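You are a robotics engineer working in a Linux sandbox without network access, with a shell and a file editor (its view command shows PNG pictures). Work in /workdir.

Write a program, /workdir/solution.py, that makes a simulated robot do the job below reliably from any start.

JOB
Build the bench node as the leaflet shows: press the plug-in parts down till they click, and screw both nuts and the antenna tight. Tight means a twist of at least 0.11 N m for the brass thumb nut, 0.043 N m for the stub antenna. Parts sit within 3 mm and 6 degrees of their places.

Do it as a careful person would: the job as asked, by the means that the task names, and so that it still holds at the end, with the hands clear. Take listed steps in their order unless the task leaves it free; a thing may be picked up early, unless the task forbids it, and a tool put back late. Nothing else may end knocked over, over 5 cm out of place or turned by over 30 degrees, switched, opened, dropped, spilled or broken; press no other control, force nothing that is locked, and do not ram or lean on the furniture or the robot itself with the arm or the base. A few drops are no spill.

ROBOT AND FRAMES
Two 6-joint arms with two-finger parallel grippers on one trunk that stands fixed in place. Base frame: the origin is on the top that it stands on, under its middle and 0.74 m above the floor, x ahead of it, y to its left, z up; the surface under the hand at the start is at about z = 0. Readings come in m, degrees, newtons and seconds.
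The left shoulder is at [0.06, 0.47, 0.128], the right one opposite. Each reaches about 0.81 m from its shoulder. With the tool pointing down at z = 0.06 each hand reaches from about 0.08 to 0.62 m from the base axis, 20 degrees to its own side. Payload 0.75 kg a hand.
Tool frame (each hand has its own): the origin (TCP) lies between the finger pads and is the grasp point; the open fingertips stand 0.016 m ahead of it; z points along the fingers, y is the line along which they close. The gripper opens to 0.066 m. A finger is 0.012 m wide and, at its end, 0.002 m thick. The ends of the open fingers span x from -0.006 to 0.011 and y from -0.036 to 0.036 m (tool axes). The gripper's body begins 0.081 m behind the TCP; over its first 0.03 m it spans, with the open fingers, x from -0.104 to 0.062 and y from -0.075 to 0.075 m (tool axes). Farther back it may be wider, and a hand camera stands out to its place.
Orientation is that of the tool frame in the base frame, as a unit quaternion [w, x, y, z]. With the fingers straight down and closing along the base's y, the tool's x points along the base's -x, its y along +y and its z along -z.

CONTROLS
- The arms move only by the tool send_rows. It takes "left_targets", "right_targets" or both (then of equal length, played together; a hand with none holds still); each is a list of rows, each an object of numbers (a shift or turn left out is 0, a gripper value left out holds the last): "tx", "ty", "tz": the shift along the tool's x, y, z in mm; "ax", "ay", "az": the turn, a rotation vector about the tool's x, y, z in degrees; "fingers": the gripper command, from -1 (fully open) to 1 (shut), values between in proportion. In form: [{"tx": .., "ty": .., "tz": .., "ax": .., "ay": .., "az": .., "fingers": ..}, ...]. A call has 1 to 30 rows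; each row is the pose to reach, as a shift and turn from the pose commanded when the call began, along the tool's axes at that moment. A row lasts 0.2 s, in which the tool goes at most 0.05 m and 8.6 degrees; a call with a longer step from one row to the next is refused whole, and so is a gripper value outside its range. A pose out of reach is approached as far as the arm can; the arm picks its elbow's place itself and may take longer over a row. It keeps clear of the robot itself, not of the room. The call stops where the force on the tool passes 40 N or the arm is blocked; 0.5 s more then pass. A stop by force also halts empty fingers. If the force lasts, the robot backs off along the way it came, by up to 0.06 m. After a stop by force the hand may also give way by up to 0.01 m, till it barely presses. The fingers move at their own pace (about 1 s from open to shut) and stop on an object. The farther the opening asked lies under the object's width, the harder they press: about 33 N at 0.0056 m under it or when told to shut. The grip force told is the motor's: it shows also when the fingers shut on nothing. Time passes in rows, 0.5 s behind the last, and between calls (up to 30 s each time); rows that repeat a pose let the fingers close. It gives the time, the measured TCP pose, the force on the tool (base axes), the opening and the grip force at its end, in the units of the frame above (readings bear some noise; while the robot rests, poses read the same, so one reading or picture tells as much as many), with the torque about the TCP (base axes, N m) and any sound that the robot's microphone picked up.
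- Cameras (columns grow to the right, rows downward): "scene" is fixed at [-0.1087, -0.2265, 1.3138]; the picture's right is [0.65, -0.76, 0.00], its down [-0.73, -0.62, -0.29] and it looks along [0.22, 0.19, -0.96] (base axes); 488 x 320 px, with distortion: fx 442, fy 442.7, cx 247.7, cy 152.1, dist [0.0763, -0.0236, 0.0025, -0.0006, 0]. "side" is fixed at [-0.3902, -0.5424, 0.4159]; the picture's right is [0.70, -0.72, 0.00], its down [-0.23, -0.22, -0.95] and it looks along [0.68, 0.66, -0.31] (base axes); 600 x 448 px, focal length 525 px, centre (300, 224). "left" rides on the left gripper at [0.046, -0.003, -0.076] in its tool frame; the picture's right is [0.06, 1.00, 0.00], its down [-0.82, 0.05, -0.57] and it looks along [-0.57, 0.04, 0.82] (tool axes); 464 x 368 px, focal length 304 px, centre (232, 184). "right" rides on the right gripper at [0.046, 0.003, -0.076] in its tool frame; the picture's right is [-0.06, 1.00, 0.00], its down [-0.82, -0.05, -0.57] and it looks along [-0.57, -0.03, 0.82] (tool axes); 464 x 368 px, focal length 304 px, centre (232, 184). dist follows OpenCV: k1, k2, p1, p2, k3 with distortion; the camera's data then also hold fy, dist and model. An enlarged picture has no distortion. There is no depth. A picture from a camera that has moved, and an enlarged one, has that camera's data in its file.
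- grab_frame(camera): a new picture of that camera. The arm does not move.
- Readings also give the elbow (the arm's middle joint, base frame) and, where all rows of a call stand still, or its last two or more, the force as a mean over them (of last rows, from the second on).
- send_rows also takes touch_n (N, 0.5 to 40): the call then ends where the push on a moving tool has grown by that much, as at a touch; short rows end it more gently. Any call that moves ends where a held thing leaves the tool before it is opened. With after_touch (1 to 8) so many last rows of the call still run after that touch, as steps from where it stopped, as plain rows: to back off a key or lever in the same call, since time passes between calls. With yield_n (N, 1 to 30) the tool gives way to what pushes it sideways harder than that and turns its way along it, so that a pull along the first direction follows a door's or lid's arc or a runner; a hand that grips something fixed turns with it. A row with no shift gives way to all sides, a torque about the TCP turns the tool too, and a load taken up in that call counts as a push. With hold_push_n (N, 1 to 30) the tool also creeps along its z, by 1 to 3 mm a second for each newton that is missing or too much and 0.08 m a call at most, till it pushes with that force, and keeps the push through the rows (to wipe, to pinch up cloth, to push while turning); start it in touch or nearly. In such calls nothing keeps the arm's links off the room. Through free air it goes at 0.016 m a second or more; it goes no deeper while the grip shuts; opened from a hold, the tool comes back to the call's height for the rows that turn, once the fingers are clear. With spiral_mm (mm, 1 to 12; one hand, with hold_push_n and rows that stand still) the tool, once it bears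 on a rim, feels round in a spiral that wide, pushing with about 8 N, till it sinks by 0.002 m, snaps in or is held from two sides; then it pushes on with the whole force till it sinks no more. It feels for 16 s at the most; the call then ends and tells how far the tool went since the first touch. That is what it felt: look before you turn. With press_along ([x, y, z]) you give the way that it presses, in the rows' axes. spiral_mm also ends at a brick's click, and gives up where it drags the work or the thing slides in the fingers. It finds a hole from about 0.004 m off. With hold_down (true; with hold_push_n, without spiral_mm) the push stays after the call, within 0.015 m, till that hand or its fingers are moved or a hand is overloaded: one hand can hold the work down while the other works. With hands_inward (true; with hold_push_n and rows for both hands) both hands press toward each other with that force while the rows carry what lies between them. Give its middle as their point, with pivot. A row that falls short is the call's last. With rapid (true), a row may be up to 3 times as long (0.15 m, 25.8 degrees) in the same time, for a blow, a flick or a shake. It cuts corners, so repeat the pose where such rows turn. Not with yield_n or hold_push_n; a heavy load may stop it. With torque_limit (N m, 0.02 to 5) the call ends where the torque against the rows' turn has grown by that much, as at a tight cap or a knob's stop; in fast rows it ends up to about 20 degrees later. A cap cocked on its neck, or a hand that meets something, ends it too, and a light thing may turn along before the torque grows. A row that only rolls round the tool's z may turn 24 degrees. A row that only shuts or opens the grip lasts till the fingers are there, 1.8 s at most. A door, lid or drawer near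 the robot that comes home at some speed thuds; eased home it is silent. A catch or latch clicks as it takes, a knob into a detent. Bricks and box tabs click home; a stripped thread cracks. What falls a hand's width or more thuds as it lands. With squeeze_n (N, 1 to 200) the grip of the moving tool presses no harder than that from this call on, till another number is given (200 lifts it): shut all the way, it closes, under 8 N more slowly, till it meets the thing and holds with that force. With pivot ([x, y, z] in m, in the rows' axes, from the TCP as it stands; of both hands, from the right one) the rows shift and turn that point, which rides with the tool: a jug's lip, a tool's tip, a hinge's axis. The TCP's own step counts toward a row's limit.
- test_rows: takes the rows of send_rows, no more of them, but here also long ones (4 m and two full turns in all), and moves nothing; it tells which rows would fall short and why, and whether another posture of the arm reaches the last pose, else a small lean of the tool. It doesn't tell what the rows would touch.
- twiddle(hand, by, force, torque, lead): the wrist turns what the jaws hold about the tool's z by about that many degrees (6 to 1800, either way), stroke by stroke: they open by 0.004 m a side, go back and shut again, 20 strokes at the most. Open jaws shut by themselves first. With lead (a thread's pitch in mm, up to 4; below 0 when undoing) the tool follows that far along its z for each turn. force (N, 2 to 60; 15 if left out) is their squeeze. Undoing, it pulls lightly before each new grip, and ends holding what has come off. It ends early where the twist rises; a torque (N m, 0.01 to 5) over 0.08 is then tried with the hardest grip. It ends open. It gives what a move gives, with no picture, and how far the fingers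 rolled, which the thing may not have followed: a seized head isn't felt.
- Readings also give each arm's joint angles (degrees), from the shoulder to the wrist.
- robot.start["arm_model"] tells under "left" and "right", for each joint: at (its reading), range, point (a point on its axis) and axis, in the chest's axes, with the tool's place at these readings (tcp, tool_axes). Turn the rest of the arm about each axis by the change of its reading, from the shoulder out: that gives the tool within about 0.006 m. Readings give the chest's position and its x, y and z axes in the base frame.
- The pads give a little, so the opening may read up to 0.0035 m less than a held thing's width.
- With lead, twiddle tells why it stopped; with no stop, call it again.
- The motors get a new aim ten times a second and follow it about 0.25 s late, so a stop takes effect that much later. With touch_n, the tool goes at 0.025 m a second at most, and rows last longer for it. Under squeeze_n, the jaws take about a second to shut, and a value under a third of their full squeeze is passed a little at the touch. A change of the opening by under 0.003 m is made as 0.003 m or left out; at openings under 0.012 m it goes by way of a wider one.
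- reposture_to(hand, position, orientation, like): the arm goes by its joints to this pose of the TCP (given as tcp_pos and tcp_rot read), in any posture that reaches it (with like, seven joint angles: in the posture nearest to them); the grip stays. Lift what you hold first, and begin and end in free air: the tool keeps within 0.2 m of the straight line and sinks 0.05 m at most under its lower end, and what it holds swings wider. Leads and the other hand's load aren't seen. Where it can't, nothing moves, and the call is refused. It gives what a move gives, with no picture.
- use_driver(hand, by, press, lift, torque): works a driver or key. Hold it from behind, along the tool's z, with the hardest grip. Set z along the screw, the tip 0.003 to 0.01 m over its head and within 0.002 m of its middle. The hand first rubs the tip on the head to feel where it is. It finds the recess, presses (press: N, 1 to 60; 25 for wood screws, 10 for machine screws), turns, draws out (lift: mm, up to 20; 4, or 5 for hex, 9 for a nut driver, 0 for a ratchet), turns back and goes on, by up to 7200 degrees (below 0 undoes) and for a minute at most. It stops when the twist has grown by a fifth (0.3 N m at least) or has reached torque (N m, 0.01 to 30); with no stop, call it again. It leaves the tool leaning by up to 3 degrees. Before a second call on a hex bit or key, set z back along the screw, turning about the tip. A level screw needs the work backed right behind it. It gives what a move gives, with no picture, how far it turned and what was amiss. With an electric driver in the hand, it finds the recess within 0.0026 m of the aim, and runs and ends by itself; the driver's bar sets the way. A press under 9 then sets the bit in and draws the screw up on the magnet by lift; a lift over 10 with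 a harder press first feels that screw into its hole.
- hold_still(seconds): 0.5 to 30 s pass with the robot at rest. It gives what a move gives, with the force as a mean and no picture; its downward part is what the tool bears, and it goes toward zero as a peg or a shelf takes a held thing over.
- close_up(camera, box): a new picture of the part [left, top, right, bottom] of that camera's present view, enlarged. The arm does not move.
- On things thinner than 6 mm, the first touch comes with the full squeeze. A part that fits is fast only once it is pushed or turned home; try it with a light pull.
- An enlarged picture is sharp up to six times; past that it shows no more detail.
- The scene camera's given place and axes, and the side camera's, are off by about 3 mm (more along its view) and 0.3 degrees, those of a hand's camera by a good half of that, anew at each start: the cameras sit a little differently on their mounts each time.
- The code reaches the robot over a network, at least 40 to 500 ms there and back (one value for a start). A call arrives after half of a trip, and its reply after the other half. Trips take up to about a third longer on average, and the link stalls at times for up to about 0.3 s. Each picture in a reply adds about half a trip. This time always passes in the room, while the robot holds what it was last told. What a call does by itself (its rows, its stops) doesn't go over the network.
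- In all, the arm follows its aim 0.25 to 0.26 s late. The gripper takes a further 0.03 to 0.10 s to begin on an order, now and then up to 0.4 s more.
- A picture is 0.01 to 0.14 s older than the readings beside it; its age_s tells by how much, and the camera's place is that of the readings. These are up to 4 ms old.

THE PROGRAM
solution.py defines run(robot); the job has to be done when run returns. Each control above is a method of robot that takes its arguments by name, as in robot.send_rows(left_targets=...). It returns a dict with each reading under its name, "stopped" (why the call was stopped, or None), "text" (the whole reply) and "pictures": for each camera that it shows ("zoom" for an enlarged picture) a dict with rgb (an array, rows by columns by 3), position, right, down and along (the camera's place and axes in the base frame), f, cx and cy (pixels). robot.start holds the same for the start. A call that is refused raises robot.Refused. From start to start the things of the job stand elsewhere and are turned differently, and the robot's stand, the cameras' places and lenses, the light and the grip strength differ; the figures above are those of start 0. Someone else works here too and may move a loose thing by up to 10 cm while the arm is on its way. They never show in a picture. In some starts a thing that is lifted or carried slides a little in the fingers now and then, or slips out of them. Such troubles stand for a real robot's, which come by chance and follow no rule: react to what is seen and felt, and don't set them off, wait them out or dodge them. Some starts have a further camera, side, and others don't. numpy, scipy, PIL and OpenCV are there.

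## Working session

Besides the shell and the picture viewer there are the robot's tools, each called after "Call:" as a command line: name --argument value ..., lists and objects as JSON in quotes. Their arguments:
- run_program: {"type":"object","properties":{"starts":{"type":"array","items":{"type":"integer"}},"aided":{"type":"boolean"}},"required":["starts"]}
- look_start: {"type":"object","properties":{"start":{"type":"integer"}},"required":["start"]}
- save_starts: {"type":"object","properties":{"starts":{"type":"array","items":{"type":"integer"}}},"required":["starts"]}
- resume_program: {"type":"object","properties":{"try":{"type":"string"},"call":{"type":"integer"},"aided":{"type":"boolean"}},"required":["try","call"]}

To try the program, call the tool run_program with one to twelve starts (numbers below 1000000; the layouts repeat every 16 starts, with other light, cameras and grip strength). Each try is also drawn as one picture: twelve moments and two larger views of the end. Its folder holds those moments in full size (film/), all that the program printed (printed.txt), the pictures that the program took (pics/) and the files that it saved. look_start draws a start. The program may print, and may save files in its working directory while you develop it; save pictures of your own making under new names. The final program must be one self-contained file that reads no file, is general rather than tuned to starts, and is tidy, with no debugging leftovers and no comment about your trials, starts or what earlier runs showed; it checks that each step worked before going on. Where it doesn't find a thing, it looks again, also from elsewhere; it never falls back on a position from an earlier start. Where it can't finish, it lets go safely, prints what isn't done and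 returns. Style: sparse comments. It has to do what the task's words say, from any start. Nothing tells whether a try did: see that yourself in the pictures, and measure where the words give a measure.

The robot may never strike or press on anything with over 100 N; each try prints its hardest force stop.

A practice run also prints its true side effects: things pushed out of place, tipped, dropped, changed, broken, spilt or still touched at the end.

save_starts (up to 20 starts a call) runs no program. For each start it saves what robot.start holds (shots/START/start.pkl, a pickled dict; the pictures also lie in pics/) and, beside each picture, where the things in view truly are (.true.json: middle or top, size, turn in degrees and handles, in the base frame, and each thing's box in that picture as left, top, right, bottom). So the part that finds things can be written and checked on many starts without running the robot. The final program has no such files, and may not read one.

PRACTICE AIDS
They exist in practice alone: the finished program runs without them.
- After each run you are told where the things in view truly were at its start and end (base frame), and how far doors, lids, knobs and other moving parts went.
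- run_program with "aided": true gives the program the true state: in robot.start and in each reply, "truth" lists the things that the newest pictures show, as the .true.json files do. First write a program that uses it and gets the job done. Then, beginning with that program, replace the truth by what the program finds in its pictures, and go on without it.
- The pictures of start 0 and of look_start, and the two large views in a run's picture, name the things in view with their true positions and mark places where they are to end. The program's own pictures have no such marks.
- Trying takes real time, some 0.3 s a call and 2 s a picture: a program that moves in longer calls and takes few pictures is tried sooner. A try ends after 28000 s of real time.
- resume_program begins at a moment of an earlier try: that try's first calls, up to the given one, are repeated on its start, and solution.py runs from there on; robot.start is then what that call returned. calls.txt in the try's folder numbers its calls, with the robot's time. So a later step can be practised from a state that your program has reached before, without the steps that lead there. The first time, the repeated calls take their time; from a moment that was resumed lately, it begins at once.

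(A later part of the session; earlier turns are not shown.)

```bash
            costs += np.nan_to_num(np.abs(arm.joints(tools)[..., 5] + 150) / 200)
            costs[lean_of(tools) > 4] = np.inf
        return costs[0], tools[0]

    def carry(self, step, thing, shunned):
        """Take the part to its seat or to a stage on the way there."""
        relief = self.relief(thing)
        ends = [self.seat_costs(arm, step, relief, step.kind.grips) for arm in self.arms]
        arm, grip, tool, stage = plan_carry(self.arms, relief, thing, np.array([costs.min(1) for costs, _ in ends]), shunned)
        if stage is None and step.kind in BOARDS:
            costs, tools = (table[step.kind.grips.index(grip)] for table in ends[self.arms.index(arm)])
            for height, doubt in ((60, 10), (12, 6)):
                T = shift(z=step.depth + height) @ tools[costs.argmin()]
                if arm.room(T) > 0:
                    self.travel(arm, T)
                    self.confirm(self.chassis, self.check_node(arm, doubt))
        shunned.append((arm, tool))
        self.pick(arm, thing, grip, tool)
        if stage is None:
            costs, tools = self.seat_costs(arm, step, self.relief(), [arm.grip], 2.2)
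            if not np.isfinite(costs.min()):
                raise Trouble("the " + thing.kind.name + " sits badly in the fingers")
            Fitting(self, arm, step, thing, tools[0, costs.argmin()]).insert()
        else:
            self.put(arm, [stage])
            shunned.pop()

    def return_to(self, step, thing):
        """Go back to a part that is on its seat but not yet home."""
        ends = [self.seat_costs(arm, step, self.relief(thing), step.kind.grips, 1.0) for arm in self.arms]
        a = np.argmin([costs.min() for costs, _ in ends])
        arm, (costs, tools) = self.arms[a], ends[a]
        if not np.isfinite(costs.min()):
            raise Trouble("no hand gets at the " + thing.kind.name)
        g, s = np.unravel_index(costs.argmin(), costs.shape)
        self.travel(arm, tools[g, s] @ shift(z=-BACK))
        self.confirm(self.chassis, self.check_node(arm, 10, thing))
        arm.hold = inv(step.kind.grips[g].G)
        Fitting(self, arm, step, thing, tools[g, s]).finish()

    def advance(self, step, thing, shunned):
        """Do the next thing that this step needs."""
        if not self.chassis.sure:
            self.find(self.chassis)
        elif step is STEPS[0] and not thing.seated and site_costs(self.arms, self.chassis.T[None])[0] > 1.2:
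            self.shift_chassis(shunned)
        elif thing.seated:
            self.return_to(step, thing)
        elif not thing.sure:
            self.find(thing)
            off = apply(inv(self.the(step.base).T @ step.seat) @ thing.T, np.zeros(3))
            thing.seated = bool(step.twist) and norm(off[:2]) < 6 and abs(off[2]) < step.depth + 2 and thing.T[2, 2] > 0.97
        else:
            self.carry(step, thing, shunned)

    def persist(self, action, tries):
        """Repeat an action till it tells that it is done, clearing up after each trouble."""
        tidy = True
        for _ in range(tries):
            try:
                if not tidy:
                    self.recover()
                tidy = True
                if action():
                    return True
            except (Trouble, self.arms[0].robot.Refused) as trouble:
                print(trouble)
                note("TROUBLE", trouble)  #D
                tidy = False
        return False

    def prepare(self):
        for arm in self.arms:
            self.park(arm)
        self.working = None
        any(self.calibrate(level) for level in (REST_TOP, REST_TOP, 0.0, REST_TOP))
        self.survey()
        return True

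    def fit(self, step):
        thing, shunned = next(thing for thing in self.things if thing.kind is step.kind and not thing.fast), []
        return self.persist(lambda: self.advance(step, thing, shunned) or thing.fast, 24)

    def retire(self):
        self.recover()
        for arm in sorted(self.arms, key=lambda arm: arm is not self.working):
            self.park(arm)
        return True


def run(robot):
    job = Job(robot)
    left = list(itertools.dropwhile(job.fit, STEPS)) if job.persist(job.prepare, 3) else STEPS
    job.persist(job.retire, 4)
    print("Not fitted: " + ", ".join(step.kind.name for step in left) if left else "The bench node is built.")
E
cat > dev/main.py <<'E'
def show_ground(job):
    h=job.relief().heights; im=np.dstack([np.clip(job.ground*4,0,255),np.clip(h*5,0,255)*(h>job.ground),np.clip(h*5,0,255)*(h>job.ground)]).astype(np.uint8)
    _save(im[100:700,200:1300][::-1,::-1].copy(),'ground')
def print(*a): pass
def run(robot):
    try:
        if RESUME: job=restore(robot,f'/workdir/runs/{RESUME[0]}/state_{RESUME[1]}.pkl'); first=int(RESUME[1])
        else:
            job=Job(Proxy(robot)); first=0
            if not job.persist(job.prepare,3): raise Trouble('no start')
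        for n,step in list(enumerate(STEPS))[first:LAST]:
            if n in SKIP: continue
            checkpoint(job,n); note('=====',step.kind.name)
            if not job.fit(step): note('GAVE UP',step.kind.name); break
        else: note('ALL DONE')
        job.persist(job.retire,4)
    except Exception: note('CRASH',traceback.format_exc())
E
python3 - <<'E'
p='/workdir/dev/debug.py'; s=open(p).read()
s=s.replace("    g=job.ground; job.ground=None\n","    g=job.ground; job.ground=cv2.imencode('.png',np.clip(g,0,65535).astype(np.uint16))[1]\n").replace("job.ground=fixtures(); return job","job.ground=cv2.imdecode(job.ground,-1).astype(np.float32); return job")
open(p,'w').write(s)
p='/workdir/dev/load.py'; s=open(p).read()
s=s.replace("job.ground=fixtures(); return job","job.ground=fixtures() if job.ground is None else cv2.imdecode(job.ground,-1).astype(np.float32); return job")+"def show_ground(*a): pass\n"
open(p,'w').write(s)
E
python3 build.py main && python3 -m pyflakes solution.py 2>/dev/null | head; python3 -c "
import ast;ast.parse(open('solution.py').read())"; grep -n "LEVELS\|Lost\|match_node\|match_hold\|lose_track" solution.py
```

```text
(no output)
```

```bash
cd /workdir && ls && wc -l src/*.py && cat build.py && cat dev/main.py && cat dev/debug.py
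```

```text
build.py
dev
lg.sh
mont.py
old
pics
runs
shots
solution.py
src
start0
truthtab.py
    81 src/a_geom.py
    53 src/b_kin.py
   155 src/c_shape.py
   229 src/d_parts.py
   329 src/e_vision.py
   247 src/f_arm.py
   221 src/g_plan.py
    45 src/h_sight.py
    98 src/h_zfind.py
   212 src/i_bench.py
   213 src/j_fitting.py
   191 src/k_job.py
  2074 total
import glob,sys
src=''.join(open(f).read() for f in sorted(glob.glob('/workdir/src/*.py')))
if sys.argv[1:]==['final']:
    src=''.join(l for l in src.splitlines(True) if not l.rstrip().endswith('#D')).rstrip()+'\n'
else:
    opts=dict(a.split('=') for a in sys.argv[1:] if '=' in a)
    src+=f"RESUME={opts['resume'].split(':') if 'resume' in opts else None}\nLAST={opts.get('last',12)}\nSKIP=[{opts.get('skip','')}]\nSWEEP={opts.get('sweep',0)}\n"
    src+=''.join(open(f'/workdir/dev/{n}.py').read()+'\n' for n in ['debug']+[a for a in sys.argv[1:] if '=' not in a])
open('/workdir/solution.py','w').write(src)
def show_ground(job):
    h=job.relief().heights; im=np.dstack([np.clip(job.ground*4,0,255),np.clip(h*5,0,255)*(h>job.ground),np.clip(h*5,0,255)*(h>job.ground)]).astype(np.uint8)
    _save(im[100:700,200:1300][::-1,::-1].copy(),'ground')
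def print(*a): pass
def run(robot):
    try:
        if RESUME: job=restore(robot,f'/workdir/runs/{RESUME[0]}/state_{RESUME[1]}.pkl'); first=int(RESUME[1])
        else:
            job=Job(Proxy(robot)); first=0
            if not job.persist(job.prepare,3): raise Trouble('no start')
        for n,step in list(enumerate(STEPS))[first:LAST]:
            if n in SKIP: continue
            checkpoint(job,n); note('=====',step.kind.name)
            if not job.fit(step): note('GAVE UP',step.kind.name); break
        else: note('ALL DONE')
        job.persist(job.retire,4)
    except Exception: note('CRASH',traceback.format_exc())
import pickle,time,re,os,traceback
np.set_printoptions(precision=2,suppress=True,linewidth=250)
_LOG=open('log.txt','w'); _N=[0]; _S={'calls':0,'time':0,'truth':{}}
os.makedirs('dbg',exist_ok=True)
def note(*a):
    _LOG.write(f"[{_S['calls']} {_S['time']:.0f}s c{time.process_time():.0f}] "+' '.join(f'{x:.2f}' if isinstance(x,(float,np.floating)) else str(x) for x in a)+'\n'); _LOG.flush()
def sounds(text):
    return ' | '.join(l for l in text.split('\n') if not re.match(r'(time|left_|right_|chest|(left|right) joints allow|stops so far)',l))
def _save(im,tag):
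    _N[0]+=1; cv2.imwrite(f'dbg/{_N[0]:03d}_{tag}.jpg',im,[cv2.IMWRITE_JPEG_QUALITY,88]); return _N[0]
def show(view,kind,found,tag,others=(),before=None,axes=None):
    im=np.ascontiguousarray(view.rgb[...,::-1]).astype(np.uint8)
    for u in view.edges(kind.solids,found.T,others,5)[1]: cv2.circle(im,(int(u[0]*16),int(u[1]*16)),10,(255,0,255),-1,cv2.LINE_AA,4)
    cv2.putText(im,f'{found.support:.2f} {found.score:.2f}',(3,360),0,.5,(0,255,255))
    n=_save(im,tag); extra=()
    if before is not None:
        A=np.eye(3) if axes is None else axes[:3,:3].T
        extra=('d',A@(apply(found.T,kind.middle)-apply(before,kind.middle)),A@rotvec(found.T@inv(before)))
    note(f'#{n}',tag,kind.name,'sup',found.support,'len',int(found.length),*extra)
def snapshot(arm,tag):
    _save(np.ascontiguousarray(arm.snap((100,30,364,240))[0]['rgb'][...,::-1]),tag)
class Proxy:
    def __init__(s,r): s.r=r; s.start=r.start; s.Refused=r.Refused; s.keep(r.start)
    def keep(s,r):
        _S['time']=r.get('time',_S['time'])
        for t in r.get('truth',[]) or []: _S['truth'][(t['name'],tuple(t['centre']))]=t
    def __getattr__(s,n):
        def f(**k):
            r=getattr(s.r,n)(**k); _S['calls']+=1; s.keep(r)
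            if n not in('close_up','grab_frame','test_rows') and sounds(r['text']).strip(): note('  reply',n,sounds(r['text']))
            return r
        return f
ALLKINDS=[k for k in list(globals().values()) if isinstance(k,Kind)]
class _P(pickle.Pickler):
    def persistent_id(s,o):
        if isinstance(o,Kind): return o.name
        if isinstance(o,Proxy): return 'robot'
        if isinstance(o,type) and o.__name__ in('Job','Arm','Thing','Friction'): return 'class '+o.__name__
def checkpoint(job,tag):
    job.arms[0].robot.hold_still(seconds=0.5)
    g=job.ground; job.ground=cv2.imencode('.png',np.clip(g,0,65535).astype(np.uint16))[1]
    with open(f'state_{tag}.pkl','wb') as f: _P(f).dump((job,_S['calls']))
    job.ground=g; note('checkpoint',tag,'call',_S['calls'])
def restore(robot,path):
    px=Proxy(robot)
    class U(pickle.Unpickler):
        def persistent_load(s,i):
            return px if i=='robot' else globals()[i[6:]] if i.startswith('class ') else next(k for k in ALLKINDS if k.name==i)
    job,_S['calls']=U(open(path,'rb')).load(); job.ground=cv2.imdecode(job.ground,-1).astype(np.float32); return job
_TR=open('trace.txt','w')
def trace(arm,start,goal,way):
    _TR.write(f"{_S['calls']} {arm.side[0]} d {goal-start} way {np.round(way).astype(int)} err {arm.q-goal} mm {(arm.pose@shift(*PAD)-arm.pose_at(goal)@shift(*PAD))[:3,3]} st {arm.friction.state[6:]}\n"); _TR.flush()
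os.makedirs('nodes',exist_ok=True)
def keep_node(job,v):
    with open(f'nodes/{_N[0]+1:03d}.pkl','wb') as f: pickle.dump(dict(png=cv2.imencode('.png',v.rgb.astype(np.uint8))[1],f=v.f,cx=v.centre[0]+.5,cy=v.centre[1]+.5,T=v.T,bench=v.bench,blockers=[b.corners for b in v.blockers],things=[(t.kind.name,t.T) for t in job.things if t.seated]),f)
```

```bash
cd /workdir && cat src/k_job.py
```

```text
# ---------------------------------------------------------------- the job

class Job(Bench):
    def confirm(self, thing, seen):
        if not seen:
            thing.sure = False
            raise Trouble("the " + thing.kind.name + " is not where it was")

    def pick(self, arm, thing, grip, tool):
        G = inv(thing.T) @ tool
        self.travel(arm, tool @ shift(z=-BACK))
        self.confirm(thing, self.check(arm, thing, 12))
        relief = self.relief(thing)
        opening = next((w for w in np.minimum(grip.width + np.array([20, 13]), grip.widest)
                        if relief.over(relief.near, thing.T @ G, finger_points(w + 2)) > 0.5), grip.width + 2 * PLAY)
        arm.move(thing.T @ G @ shift(z=-16), opening=opening)
        self.check(arm, thing, 2)
        thing.origin, thing.sure = thing.T, False
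        arm.move(shift(z=4) @ thing.T @ G, 6)
        arm.poise(thing.T @ G, PAD, 0.7, 7)
        arm.settle(thing.T @ G, PAD)
        note("pick miss", arm.miss(thing.T @ G), "force", arm.force)  #D
        if arm.miss(thing.T @ G)[2] < -3:
            raise Trouble("the fingers can't get down round the " + thing.kind.name)
        arm.fingers(0)
        note("gripped", thing.kind.name, arm.width, grip.width, arm.reply[arm.side + "_gripper_force"], "force", arm.force, "moved", arm.miss(thing.T @ G))  #D
        if abs(arm.width + 1.5 - grip.width) > 4:
            raise Trouble("the fingers missed the " + thing.kind.name)
        hold, point = inv(arm.pose) @ thing.T, apply(G @ inv(grip.G), grip.point)
        R = swing(hold[:3, :3] @ G[:3, 1], Y) @ hold[:3, :3]
        arm.load, arm.hold = thing, pose(R, apply(hold, point) * (1, 0, 1) - R @ point)
        arm.move(shift(z=LIFT) @ arm.pose, 8)
        self.check_hold(arm)

    def put(self, arm, poses, extra=0.0):
        """Put the load down in the best of the given poses."""
        thing = arm.load
        costs, tools = grip_costs(arm, self.relief(), thing.kind, [arm.grip], poses, slack=2.0)
        costs = costs + np.reshape(extra, (-1, 1, 1))
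        if not np.isfinite(costs.min()):
            raise Trouble("the " + thing.kind.name + " can't be put down there")
        goal = tools.reshape(-1, 4, 4)[costs.argmin()] @ arm.hold
        self.travel(arm, shift(z=LIFT) @ goal @ inv(arm.hold))
        self.check_hold(arm)
        tool = goal @ inv(arm.hold)
        arm.move(shift(z=6) @ tool, free=False)
        for _ in range(6):
            height = -arm.miss(tool)[2]
            arm.dip(min(max(height, 0) + 1.5, 5))
            note("put", arm.miss(tool), arm.force)  #D
            if height + arm.miss(tool)[2] < 0.5 * min(max(height, 0) + 1.5, 5):
                break
        arm.let_go(PLAY)
        thing.T = shift(*-arm.miss(tool)[:2]) @ goal
        arm.move(arm.pose @ shift(z=-BACK), 8)
        arm.fingers(WIDEST)
        thing.sure = self.check(arm, thing, 8)

    def recover(self):
        """Bring the hands clear and put back what they hold."""
        for arm in self.arms:
            thing = arm.load
            if thing:
                arm.fingers(0)
                if arm.width < 1:
                    arm.load, thing.T = None, thing.kind.resting(np.eye(3), *apply(arm.pose, PAD)[:2])
                    thing.missing = not thing.seated
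                elif thing.seated and thing is not self.chassis:
                    arm.let_go(2)
            if self.relief().clearance(arm.pose, arm.width) < 25:
                ways = [shift(z=LIFT) @ arm.pose, arm.pose @ shift(z=-BACK)][::1 if arm.load else -1]
                if not arm.load:
                    arm.fingers(min(arm.width + 6, WIDEST))
                arm.move(max(ways, key=lambda T: min(arm.room(T), 0)), 8)
            if arm.load:
                self.check_hold(arm)
                poses, extra = stages(self.relief(), thing.kind)
                self.put(arm, [thing.origin, *poses], [0, *extra + 2])

    def shift_chassis(self, shunned):
        """Move the chassis to where the arms can work on it."""
        relief = self.relief(self.chassis)
        poses, extra = sites(self.arms, relief, self.chassis)
        leave = np.array([(grip_costs(arm, relief, CHASSIS, CHASSIS.grips, poses)[0][..., 0] + 3 * extra[:, None]).min(0)
                          for arm in self.arms])
        arm, grip, tool, stage = plan_carry(self.arms, relief, self.chassis, leave - leave.min(), shunned)
        shunned.append((arm, tool))
        self.pick(arm, self.chassis, grip, tool)
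        self.put(arm, *(([stage], 0) if stage is not None else (poses, 3 * extra)))
        shunned.pop()

    def seat_costs(self, arm, step, relief, grips, slack=0.0):
        goal = self.the(step.base).T @ step.seat
        costs, tools = grip_costs(arm, relief, step.kind, grips, [shift(z=step.drop) @ goal], step.depth + 25, 4.0, 2.0, slack)
        tools = shift(z=-step.drop) @ tools
        if step.twist:
            costs += np.nan_to_num(np.abs(arm.joints(tools)[..., 5] + 150) / 200)
            costs[lean_of(tools) > 4] = np.inf
        return costs[0], tools[0]

    def carry(self, step, thing, shunned):
        """Take the part to its seat or to a stage on the way there."""
        relief = self.relief(thing)
        ends = [self.seat_costs(arm, step, relief, step.kind.grips) for arm in self.arms]
        arm, grip, tool, stage = plan_carry(self.arms, relief, thing, np.array([costs.min(1) for costs, _ in ends]), shunned)
        if stage is None and step.kind in BOARDS:
            costs, tools = (table[step.kind.grips.index(grip)] for table in ends[self.arms.index(arm)])
            for height, doubt in ((60, 10), (12, 6)):
                T = shift(z=step.depth + height) @ tools[costs.argmin()]
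                if arm.room(T) > 0:
                    self.travel(arm, T)
                    self.confirm(self.chassis, self.check_node(arm, doubt))
        shunned.append((arm, tool))
        self.pick(arm, thing, grip, tool)
        if stage is None:
            costs, tools = self.seat_costs(arm, step, self.relief(), [arm.grip], 2.2)
            if not np.isfinite(costs.min()):
                raise Trouble("the " + thing.kind.name + " sits badly in the fingers")
            Fitting(self, arm, step, thing, tools[0, costs.argmin()]).insert()
        else:
            self.put(arm, [stage])
            shunned.pop()

    def return_to(self, step, thing):
        """Go back to a part that is on its seat but not yet home."""
        ends = [self.seat_costs(arm, step, self.relief(thing), step.kind.grips, 1.0) for arm in self.arms]
        a = np.argmin([costs.min() for costs, _ in ends])
        arm, (costs, tools) = self.arms[a], ends[a]
        if not np.isfinite(costs.min()):
            raise Trouble("no hand gets at the " + thing.kind.name)
        g, s = np.unravel_index(costs.argmin(), costs.shape)
        self.travel(arm, tools[g, s] @ shift(z=-BACK))
        self.confirm(self.chassis, self.check_node(arm, 10, thing))
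        arm.hold = inv(step.kind.grips[g].G)
        Fitting(self, arm, step, thing, tools[g, s]).finish()

    def advance(self, step, thing, shunned):
        """Do the next thing that this step needs."""
        if not self.chassis.sure:
            self.find(self.chassis)
        elif step is STEPS[0] and not thing.seated and site_costs(self.arms, self.chassis.T[None])[0] > 1.2:
            self.shift_chassis(shunned)
        elif thing.seated:
            self.return_to(step, thing)
        elif not thing.sure:
            self.find(thing)
            off = apply(inv(self.the(step.base).T @ step.seat) @ thing.T, np.zeros(3))
            thing.seated = bool(step.twist) and norm(off[:2]) < 6 and abs(off[2]) < step.depth + 2 and thing.T[2, 2] > 0.97
        else:
            self.carry(step, thing, shunned)

    def persist(self, action, tries):
        """Repeat an action till it tells that it is done, clearing up after each trouble."""
        tidy = True
        for _ in range(tries):
            try:
                if not tidy:
                    self.recover()
                tidy = True
                if action():
                    return True
            except (Trouble, self.arms[0].robot.Refused) as trouble:
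                print(trouble)
                note("TROUBLE", trouble)  #D
                tidy = False
        return False

    def prepare(self):
        for arm in self.arms:
            self.park(arm)
        self.working = None
        any(self.calibrate(level) for level in (REST_TOP, REST_TOP, 0.0, REST_TOP))
        self.survey()
        return True

    def fit(self, step):
        thing, shunned = next(thing for thing in self.things if thing.kind is step.kind and not thing.fast), []
        return self.persist(lambda: self.advance(step, thing, shunned) or thing.fast, 24)

    def retire(self):
        self.recover()
        for arm in sorted(self.arms, key=lambda arm: arm is not self.working):
            self.park(arm)
        return True


def run(robot):
    job = Job(robot)
    left = list(itertools.dropwhile(job.fit, STEPS)) if job.persist(job.prepare, 3) else STEPS
    job.persist(job.retire, 4)
    print("Not fitted: " + ", ".join(step.kind.name for step in left) if left else "The bench node is built.")
```

```bash
cd /workdir && cat src/j_fitting.py && cat src/i_bench.py
```

```text
# ---------------------------------------------------------------- fitting a part

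TIPS, ROLL = np.array([3.5, 0.0, 16.0]), 170.0
SPOTS = np.stack(np.meshgrid(*[np.arange(-3, 3.1, 0.25)] * 2), -1)


class Fitting:
    """A part's way from over its seat to being fast in it."""

    def __init__(self, bench, arm, step, thing, tool):
        self.bench, self.arm, self.step, self.thing = bench, arm, step, thing
        self.turned, self.clicks = inv(self.seat) @ tool @ arm.hold, arm.clicks
        self.belief = (1 + norm(SPOTS, axis=2) ** 2) ** -2.5

    @property
    def clicked(self):
        return self.arm.clicks > self.clicks

    @property
    def seat(self):
        return self.bench.the(self.step.base).T @ self.step.seat

    @property
    def foot(self):
        """Where the part first meets its seat, in the tool's frame."""
        return apply(self.arm.hold @ inv(self.turned), self.step.foot)

    @property
    def offset(self):
        return apply(inv(self.seat) @ self.arm.pose, self.foot) - self.step.foot

    def part(self, height, aside=(0, 0)):
        return self.seat @ shift(*aside, height) @ self.turned

    def tool(self, height, aside=(0, 0)):
        return self.part(height, aside) @ inv(self.arm.hold)

    def look(self, doubt):
        """A board hides the node, which was looked at before taking it."""
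        self.bench.check_hold(self.arm)
        return self.step.kind in BOARDS or self.bench.check_node(self.arm, doubt)

    def approach(self):
        arm, bench, depth = self.arm, self.bench, self.step.depth
        if self.step.kind not in BOARDS:
            eye, load = pose(self.tool(0)[:3, :3]) @ arm.eye, apply(arm.hold, self.thing.kind.hull)
            ray = eye[:3, :3] @ unit(np.array([0, -0.36, 1]))
            ways = np.array([pose(self.tool(0)[:3, :3], apply(self.seat, Z * depth) - ray * distance - eye[:3, 3])
                             for distance in (135, 150, 125, 170, 190)] + [self.tool(depth + 25)])
            good = (arm.room(ways) > 0) & (bench.relief().clearance(ways, arm.width, load) > 4)
            bench.travel(arm, ways[good.argmax() if good.any() else -1])
            if not self.look(8) and not bench.check_node(arm, 20):
                bench.chassis.sure = False
                raise Trouble("the node is not where it was")
        bench.travel(arm, self.tool(depth + 20))
        if self.step.kind in BOARDS:
            self.look(0)
        arm.move(self.tool(depth + 6), 6)
        self.look(2.5)

    def peck(self):
        """Touch down lightly where the opening is likeliest; tells whether the part sinks in."""
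        arm, depth, enough = self.arm, self.step.depth, self.step.give / 2
        aside = SPOTS.reshape(-1, 2)[cv2.GaussianBlur(self.belief, (0, 0), 2.5).argmax()]
        arm.poise(self.tool(depth, aside), self.foot, 0.4)
        note("hover", aside, self.offset - Z * depth, rotvec(arm.pose @ inv(self.tool(0))), arm.force)  #D
        for _ in range(3):
            arm.dip(min(self.offset[2] - depth + 3.3, 4.5), self.foot)
            note("dip", self.offset - Z * depth, arm.force)  #D
            if self.offset[2] < depth - enough - 0.7:
                break
        self.look(2.5)
        note("dipped", self.offset - Z * depth, arm.force)  #D
        self.belief *= np.where(norm(SPOTS - self.offset[:2], axis=2) < 0.9, 0.2, 1)
        return self.offset[2] < depth - enough and norm(self.offset[:2]) < (4 if self.step.kind in BOARDS else 2.5)

    def press(self, point, forces):
        """Press harder and harder till it clicks, or the hand slips aside."""
        start = apply(self.arm.pose, point)
        for force in forces:
            if not self.clicked and norm((apply(self.arm.pose, point) - start)[:2]) < 3:
                self.arm.push(force, point)
                note("push", force, self.offset, self.arm.force)  #D
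        self.arm.push(0, point)

    def lower(self):
        """Bring a part that has entered down to its seat; tells whether it went in."""
        arm, step = self.arm, self.step
        start = self.offset[2]
        for height in np.linspace(start, max(step.drop, 2.5), int(start / 12) + 2)[1:] if start > 7 else ():
            arm.move(self.tool(height), 3, free=False)
            note("down", height, self.offset, arm.force)  #D
            if self.offset[2] > height + 3:
                break
        if step.forces:
            arm.dip(min(self.offset[2], 3) + 1.5, self.foot)
            note("lowered", self.offset, arm.force)  #D
            self.press(apply(arm.hold, (-15, 0, 0)) if step.kind in BOARDS else self.foot, step.forces)
        return self.clicked or self.offset[2] < step.depth - 2.2

    def regrip(self, height):
        """Turn the open hand back and take the part anew, as low as the board allows."""
        arm, bench, thing = self.arm, self.bench, self.thing
        arm.roll(-ROLL - arm.aim[5], int((arm.aim[5] + ROLL) / 23) + 2)
        thing.T = self.part(height)
        bench.check_node(arm, 4, thing)
        point = apply(self.seat, thing.kind.grips[0].point + Z * max(height - 2.5, -1))
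        goal = pose(swing(arm.pose[:3, 2], -self.seat[:3, 2]) @ arm.pose[:3, :3], point) @ shift(*-AXLE)
        miss = arm.miss(goal, AXLE)
        note("regrip", height, miss)  #D
        if norm(miss[:2]) > 1.2 or not -4 < miss[2] < 1.5:
            arm.poise(goal, AXLE, 0.6, 6)
        arm.settle(goal, AXLE)
        arm.fingers(0)
        note("  miss", arm.miss(goal, AXLE), arm.width)  #D
        if abs(arm.width + 1.5 - thing.kind.grips[0].width) > 3:
            raise Trouble("the fingers missed the " + thing.kind.name)
        arm.load, arm.hold = thing, inv(arm.pose) @ self.part(height)

    def screw(self):
        """Quick strokes till the twist rises, then a slow one that has to meet more than the twist asked for."""
        arm, step, snug = self.arm, self.step, False
        for _ in range(18):
            pace = 2.5 if snug else np.interp(step.twist, (0.04, 0.1), (8, 12))
            arm.push(12 if snug else 7, self.foot)
            span = min(ROLL - arm.aim[5], 30 * pace)
            resisted = arm.roll(span, int(span / pace - 0.01) + 1, torque_limit=step.twist * (1.3 if snug else 0.55))
            height, drag = self.offset[2], self.seat[:3, :3] @ (self.offset * (1, 1, 0))
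            note("stroke", "snug" if snug else "", "resisted", resisted, arm.q[5], self.offset, arm.width)  #D
            if snug and resisted and height < step.home:
                self.thing.fast = True
                return
            if snug and resisted:
                raise Trouble("the " + self.thing.kind.name + " is tight but seems high")
            arm.push(0, self.foot)
            arm.let_go(3)
            self.bench.place(self.bench.chassis, shift(*drag) @ self.bench.chassis.T)
            snug = resisted
            self.regrip(max(height, 0))
        raise Trouble("the " + self.thing.kind.name + " doesn't get tight")

    def tamp(self):
        """Press on the part with the shut fingertips."""
        arm, top = self.arm, apply(self.thing.T @ inv(self.turned), self.step.top)
        tool = pose(swing(arm.pose[:3, 2], -Z) @ arm.pose[:3, :3], top) @ shift(*-TIPS)
        arm.move(shift(z=12) @ tool, opening=0)
        arm.poise(shift(z=2) @ tool, TIPS, 1.0, 5)
        arm.dip(2 - arm.miss(tool, TIPS)[2], TIPS)
        try:
            self.press(TIPS, (15, 23, 29, 34, 39) if self.step.forces is CLICK else self.step.forces)
        except Trouble as trouble:
            print(trouble)
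        self.leave()

    def leave(self):
        if self.arm.load:
            self.arm.let_go(2)
        self.thing.T = self.part(0)
        self.arm.move(self.arm.pose @ shift(z=-BACK), 8)
        self.arm.fingers(WIDEST)

    def height(self):
        """How high over its seat the part is seen. If it isn't seen there, it counts as loose again."""
        bench, thing = self.bench, self.thing
        slack = 0.5 if bench.check_node(self.arm, 5, thing) else 2.0
        view, others = self.arm.look(thing.hull(), 4 + self.step.depth / 2), bench.round_about(thing)
        found = max((refine([view], thing.kind, self.part(z), 1.5, (slack, slack, 2, 1.5, 1.5, 1.5), others)
                     for z in np.arange(0, self.step.depth + 1, 2.5)), key=lambda f: f.support)
        show(view, thing.kind, found, "height", others, self.part(0), self.seat)  #D
        place = apply(inv(self.seat) @ found.T @ inv(self.turned), self.step.foot) - self.step.foot
        if found.support < 0.6 or norm(place[:2]) > 3:
            thing.seated = thing.sure = False
            raise Trouble("the " + thing.kind.name + " is not on its seat")
        thing.T = self.part(max(place[2], 0))
        return place[2]

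    def insert(self):
        """Bring the held part to its seat and home."""
        arm, thing = self.arm, self.thing
        self.approach()
        for _ in range(8):
            thing.seated = self.peck()
            thing.seated = thing.seated and bool(self.step.twist or self.lower())
            if thing.seated:
                break
            arm.dip(self.offset[2] - self.step.depth - 4.5, self.foot, free=True)
        else:
            raise Trouble("the " + thing.kind.name + " found no way into its seat")
        if self.step.twist:
            self.screw()
        self.leave()
        self.finish()

    def finish(self):
        """From over a seated part: see whether it is home, and if not, make it so."""
        arm, step, thing = self.arm, self.step, self.thing
        if not (thing.fast or self.clicked):
            height = self.height()
            if step.twist:
                arm.hold = inv(arm.pose @ shift(z=BACK)) @ self.part(0)
                arm.move(self.tool(max(height, 0) + 4), 6, thing.kind.grips[0].width + 7)
                self.regrip(max(height, 0))
                self.screw()
                self.leave()
            elif step.forces is CLICK or height > step.home:
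                if step.forces:
                    self.tamp()
                if not self.clicked and self.height() > step.home:
                    thing.seated = thing.sure = False
                    raise Trouble("the " + thing.kind.name + " doesn't go home")
        thing.T, thing.fast = self.part(0), True


# ---------------------------------------------------------------- the bench

CELLS = np.array([(x, y, 0.0) for x in range(30, 481, 25) for y in range(-470, 341, 25)])


def outlooks(arm, relief):
    """Poses high over the bench, and which of its cells each of them shows well."""
    view = View(arm.camera, arm.eye, arm.bench, finger_solids(WIDEST))
    free = cv2.erode(view.free(), np.ones((35, 35)), borderValue=0) > 0
    found = [viewpoints(arm, relief, np.array([x, y * SIDE[arm.side], 0.0]), np.array([360.0]))
             for x in (140, 260, 380) for y in (-60, 80, 220, 360)]
    poses = np.concatenate([poses[unit(sights)[:, 2] < -0.9] for poses, sights in found]).astype(np.float32)
    at = np.clip(view.project((CELLS - poses[:, None, :3, 3]) @ poses[:, :3, :3]), 0, view.size - 1).astype(int)
    rays = CELLS - (poses @ arm.eye)[:, None, :3, 3]
    return poses.astype(float), free[at[..., 1], at[..., 0]] & (norm(rays, axis=2) < np.minimum(-1.27 * rays[..., 2], 470))


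class Bench:
    """What is known of the things, and the moving and looking that keeps it true."""

    def __init__(self, robot):
        self.arms = [Arm(robot, "right"), Arm(robot, "left")]
        self.ground, self.working, self.looks = np.maximum(FIXTURES, 60), None, 0
        self.things = [Thing(kind) for kind in (COMPUTER, REST, CONTROLLER, CHASSIS, PEGS, REST, RADIO, GREEN, ORANGE,
                                                NUT, NUT, FAN, COOLER, ANTENNA, SPACER, SPACER)]
        self.chassis = self.the(CHASSIS)
        self.chassis.seated = True

    def the(self, kind):
        return next(thing for thing in self.things if thing.kind is kind)

    def standing(self, *but):
        but = [*but, *(arm.load for arm in self.arms)]
        return [thing for thing in self.things if thing.T is not None and thing not in but
                and not (self.chassis if thing.seated else thing).missing]

    def relief(self, *but):
        lost = any(thing.missing for thing in self.things)
        return Relief(np.maximum(self.ground, 60 * lost), self.standing(*but))

    def node(self, *but):
        """The chassis and what is on it, as one kind."""
        but = [*but, *(arm.load for arm in self.arms)]
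        parts = [thing for thing in self.things if thing.seated and thing not in but]
        return Kind("node", "metal", moved(solids_of(parts), inv(self.chassis.T)))

    def round_about(self, thing):
        """Solids that may hide parts of the thing."""
        return solids_of(t for t in self.standing(thing) if norm(t.middle - thing.middle) < t.kind.radius + thing.kind.radius + 15)

    def place(self, thing, T):
        """Set a thing's pose; the node moves as one."""
        for other in self.things:
            if thing is self.chassis and other.seated and other is not thing:
                other.T = T @ np.linalg.inv(thing.T) @ other.T
        thing.T = T

    def park(self, arm):
        home = pose(rot(Z * -20 * SIDE[arm.side]) @ DOWN, (300, 440 * SIDE[arm.side], 200))
        arm.follow(route(arm, self.relief(), home, WIDEST), None if arm.load else WIDEST)

    def travel(self, arm, T):
        if self.working is not arm:
            self.park(self.arms[self.arms[0] is arm])
            self.working = arm
        arm.follow(route(arm, self.relief(), T, arm.width if arm.load else WIDEST), None if arm.load else WIDEST)

    def sweep(self, wanted):
        """Views from above, each of the most that is wanted and still unseen."""
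        relief, wanted = self.relief(), wanted * (Relief.at(FIXTURES, CELLS) == 0)
        choices = [(arm, *outlooks(arm, relief)) for arm in self.arms if not arm.load]
        for _ in range(12):
            gains = [shown @ wanted * ((1 if arm is self.working else 0.6) - np.abs(arm.joints(poses) - arm.q).max(1) / 1000)
                     for arm, poses, shown in choices]
            a = np.argmax([gain.max() for gain in gains])
            (arm, poses, shown), n = choices[a], gains[a].argmax()
            if shown[n] @ wanted < 1.5:
                return
            self.travel(arm, poses[n])
            note("sweep", arm.side, shown[n] @ wanted, wanted.sum())  #D
            wanted = wanted * ~shown[n]
            yield arm.panorama()

    def spot_board(self, level):
        """Find the computer board roughly, before the arms are calibrated."""
        for view in self.sweep(0.3 + np.exp(-(norm(CELLS - CENTRE, axis=1) / 200) ** 2)):
            for found in sightings([view], COMPUTER, [], 2, True)[:1]:
                show(view, COMPUTER, found, "spot")  #D
                if found.score > 0.9:
                    return COMPUTER.resting(rot(Z * heading(found.T[:3, 0])), *apply(found.T, COMPUTER.middle)[:2], level)
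        raise Trouble("the computer board is nowhere in sight")

    def calibrate(self, level):
        """Learn the joints' offsets and the cameras' places from looks at the computer board; tells whether they agree."""
        board, seen, centre, misfit = self.the(COMPUTER), [], shift(*COMPUTER.middle), np.inf
        board.T = self.spot_board(level)
        for arm in self.arms:
            visited, eyed = [], False
            poses, sights = viewpoints(arm, self.relief(), board.middle, np.array([230, 330, 440]))
            q = arm.joints(poses)
            for n in range(10 if len(poses) else 0):
                novelty = np.min([norm((q - v) * (1.5, 2, 1.5, 1, 1.3, 0.5), axis=1) for v in visited], 0) if n else 0
                self.travel(arm, poses[(novelty - 0.15 * np.abs(q - arm.q).max(1) - 80 * unit(sights)[:, 2]).argmax()])
                visited.append(arm.q)
                eyed = eyed or calibrate_eye(arm, 0.84 - 0.06 * n)
                count = sum(s[0] is arm for s in seen)
                view = arm.look(board.hull(), 45 if count < 2 else 14)
                found = search(view, COMPUTER, [board.T @ turn(Z * a) for a in ((-8, 0, 8) if count < 2 else (0,))],
                               50 if count < 2 else 15, ASKEW)
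                found = refine([view], COMPUTER, found.T, 1.5, ASKEW)
                show(view, COMPUTER, found, "cal")  #D
                if eyed and found.support > 0.55:
                    seen.append((arm, arm.q, inv(view.T) @ found.T @ centre, found.spread))
                    middle, misfit = adjust_offsets(self.arms, seen, board.T @ centre)
                    board.T = middle @ inv(centre)
                    if count == 5:
                        break
                    poses, sights = viewpoints(arm, self.relief(), board.middle, np.array([230, 330, 440]))
                    q = arm.joints(poses)
        return len(seen) > 8 and misfit < 13

    def survey(self):
        """Find all things, and take whatever else lies on the bench for an obstacle."""
        board = self.the(COMPUTER)
        if board.T[2, 3] > REST_TOP:
            self.the(REST).T = REST.resting(board.T[:3, :3], *apply(board.T, -5 * X)[:2])
        views = list(self.sweep(np.ones(len(CELLS))))
        for thing in self.things:
            if thing.T is None:
                found = sightings(views, thing.kind, self.standing(), askew=thing.kind is CONTROLLER)[:1]
                thing.T = found[0].T if found and found[0].score > 0.7 else None
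                note("found", thing.kind.name, *(found and (found[0].score, thing.T is None or thing.middle)))  #D
        self.ground = np.maximum(FIXTURES, clutter(views, self.standing()))
        show_ground(self)  #D

    def inspect(self, thing, kind, known, place, enough):
        """Look close up at a place, each time from another side; tells whether the thing is there."""
        self.looks += 1
        relief, bearing = self.relief(), rot(Z * 137 * self.looks) @ rot(X * 20) @ -Z
        choices = [best_viewpoint(arm, relief, place, 170 + 1.5 * kind.radius, bearing) for arm in self.arms if not arm.load]
        _, arm, T = min(choices, key=lambda choice: choice[0] + 2 * (choice[1] is not self.working))
        if T is None:
            return False
        self.travel(arm, T)
        view = arm.look(place[None], 1.2 * kind.radius + 20)
        found = recognise(view, kind, place, 16, known, thing is not self.chassis)
        show(view, kind, found, "inspect", (), thing.T)  #D
        if found.score > enough and found.support > 0.58:
            self.place(thing, found.T)
            thing.sure, thing.missing = True, False
        return thing.sure

    def find(self, thing):
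        """Look for a thing where it was, then round there, then all over the bench."""
        whole = thing is self.chassis and thing.T is not None
        kind = self.node() if whole else thing.kind
        known = [other for other in self.standing(thing) if not (whole and other.seated)]
        last = CENTRE if thing.T is None else apply(thing.T, kind.middle)
        if thing.T is not None and any(self.inspect(thing, kind, known, last, enough) for enough in (1.15, 1.05)):
            return
        thing.missing = True
        for radius, enough in ((150, 1.1), (1000, 1.0), (1000, 0.8)):
            views = list(self.sweep(1.0 * (norm((CELLS - last)[:, :2], axis=1) < radius)))
            for found in sightings(views, kind, known, askew=thing is not self.chassis)[:3]:
                note("sighted", kind.name, found.score, apply(found.T, kind.middle))  #D
                if found.score > 0.5 and self.inspect(thing, kind, known, apply(found.T, kind.middle), enough):
                    return
        raise Trouble("the " + thing.kind.name + " is nowhere in sight")

    def check(self, arm, thing, doubt):
        """Correct a loose thing's pose from a new picture; tells whether that shows it there."""
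        view, others = arm.look(thing.hull(), doubt + 3), self.round_about(thing)
        found = locate(view, thing.kind, thing.T, doubt, ON_BENCH, others, thing.T)
        if found.support < 0.7:
            other = locate(view, thing.kind, found.T, 3, (6, 6, 4, 4, 4, 8), others, thing.T)
            found = other if other.support > found.support + 0.06 else found
        if found.support > 0.6 and found.length > 15:
            self.place(thing, found.T)
        return found.support > 0.6

    def check_node(self, arm, doubt, but=None):
        """The same for the node as a whole, which stands level on the bench."""
        T, node = self.chassis.T, self.node(but)
        view = arm.look(np.r_[self.chassis.hull(), but.hull()] if but else self.chassis.hull(), doubt + 3)
        level = pose(rot(Z * heading(T[:3, 0])), (*T[:2, 3], 0))
        keep_node(self, view)  #D
        found = locate(view, node, T, doubt, (doubt, doubt, 0.8, 0.3, 0.3, doubt / 2), but.solids() if but else (), level)
        if found.support > 0.58 and found.length > 60:
            self.place(self.chassis, found.T)
        return found.support > 0.58 and found.length > 60

    def check_hold(self, arm):
        """Correct where the load sits in the fingers, which let it slide along the pads and turn between them."""
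        kind, tool = arm.load.kind, arm.pose
        view = arm.look(apply(tool @ arm.hold, kind.hull), 6)
        view.blockers = view.blockers[:4]

        def tried(slide, doubt):
            return refine([view], kind, tool @ slide @ arm.hold, doubt, (doubt, 0.3, doubt * 0.6, 0.7, 2 * doubt, 0.7), axes=tool)

        found = tried(np.eye(4), 1.2)
        if found.support < 0.72:
            other = max((tried(shift(*PAD + (x, 0, z)) @ turn(Y * a) @ shift(*-PAD), 2.2)
                         for a in (0, -9, 9) for z in (0, 4) for x in (0, -4, 4)), key=lambda f: f.support)
            found = other if other.support > found.support + 0.11 else found
        show(view, kind, found, "hold", (), tool @ arm.hold, tool)  #D
        if found.support > 0.5:
            arm.hold = inv(tool) @ found.T
        arm.load.T = tool @ arm.hold
        return found.support > 0.5
```

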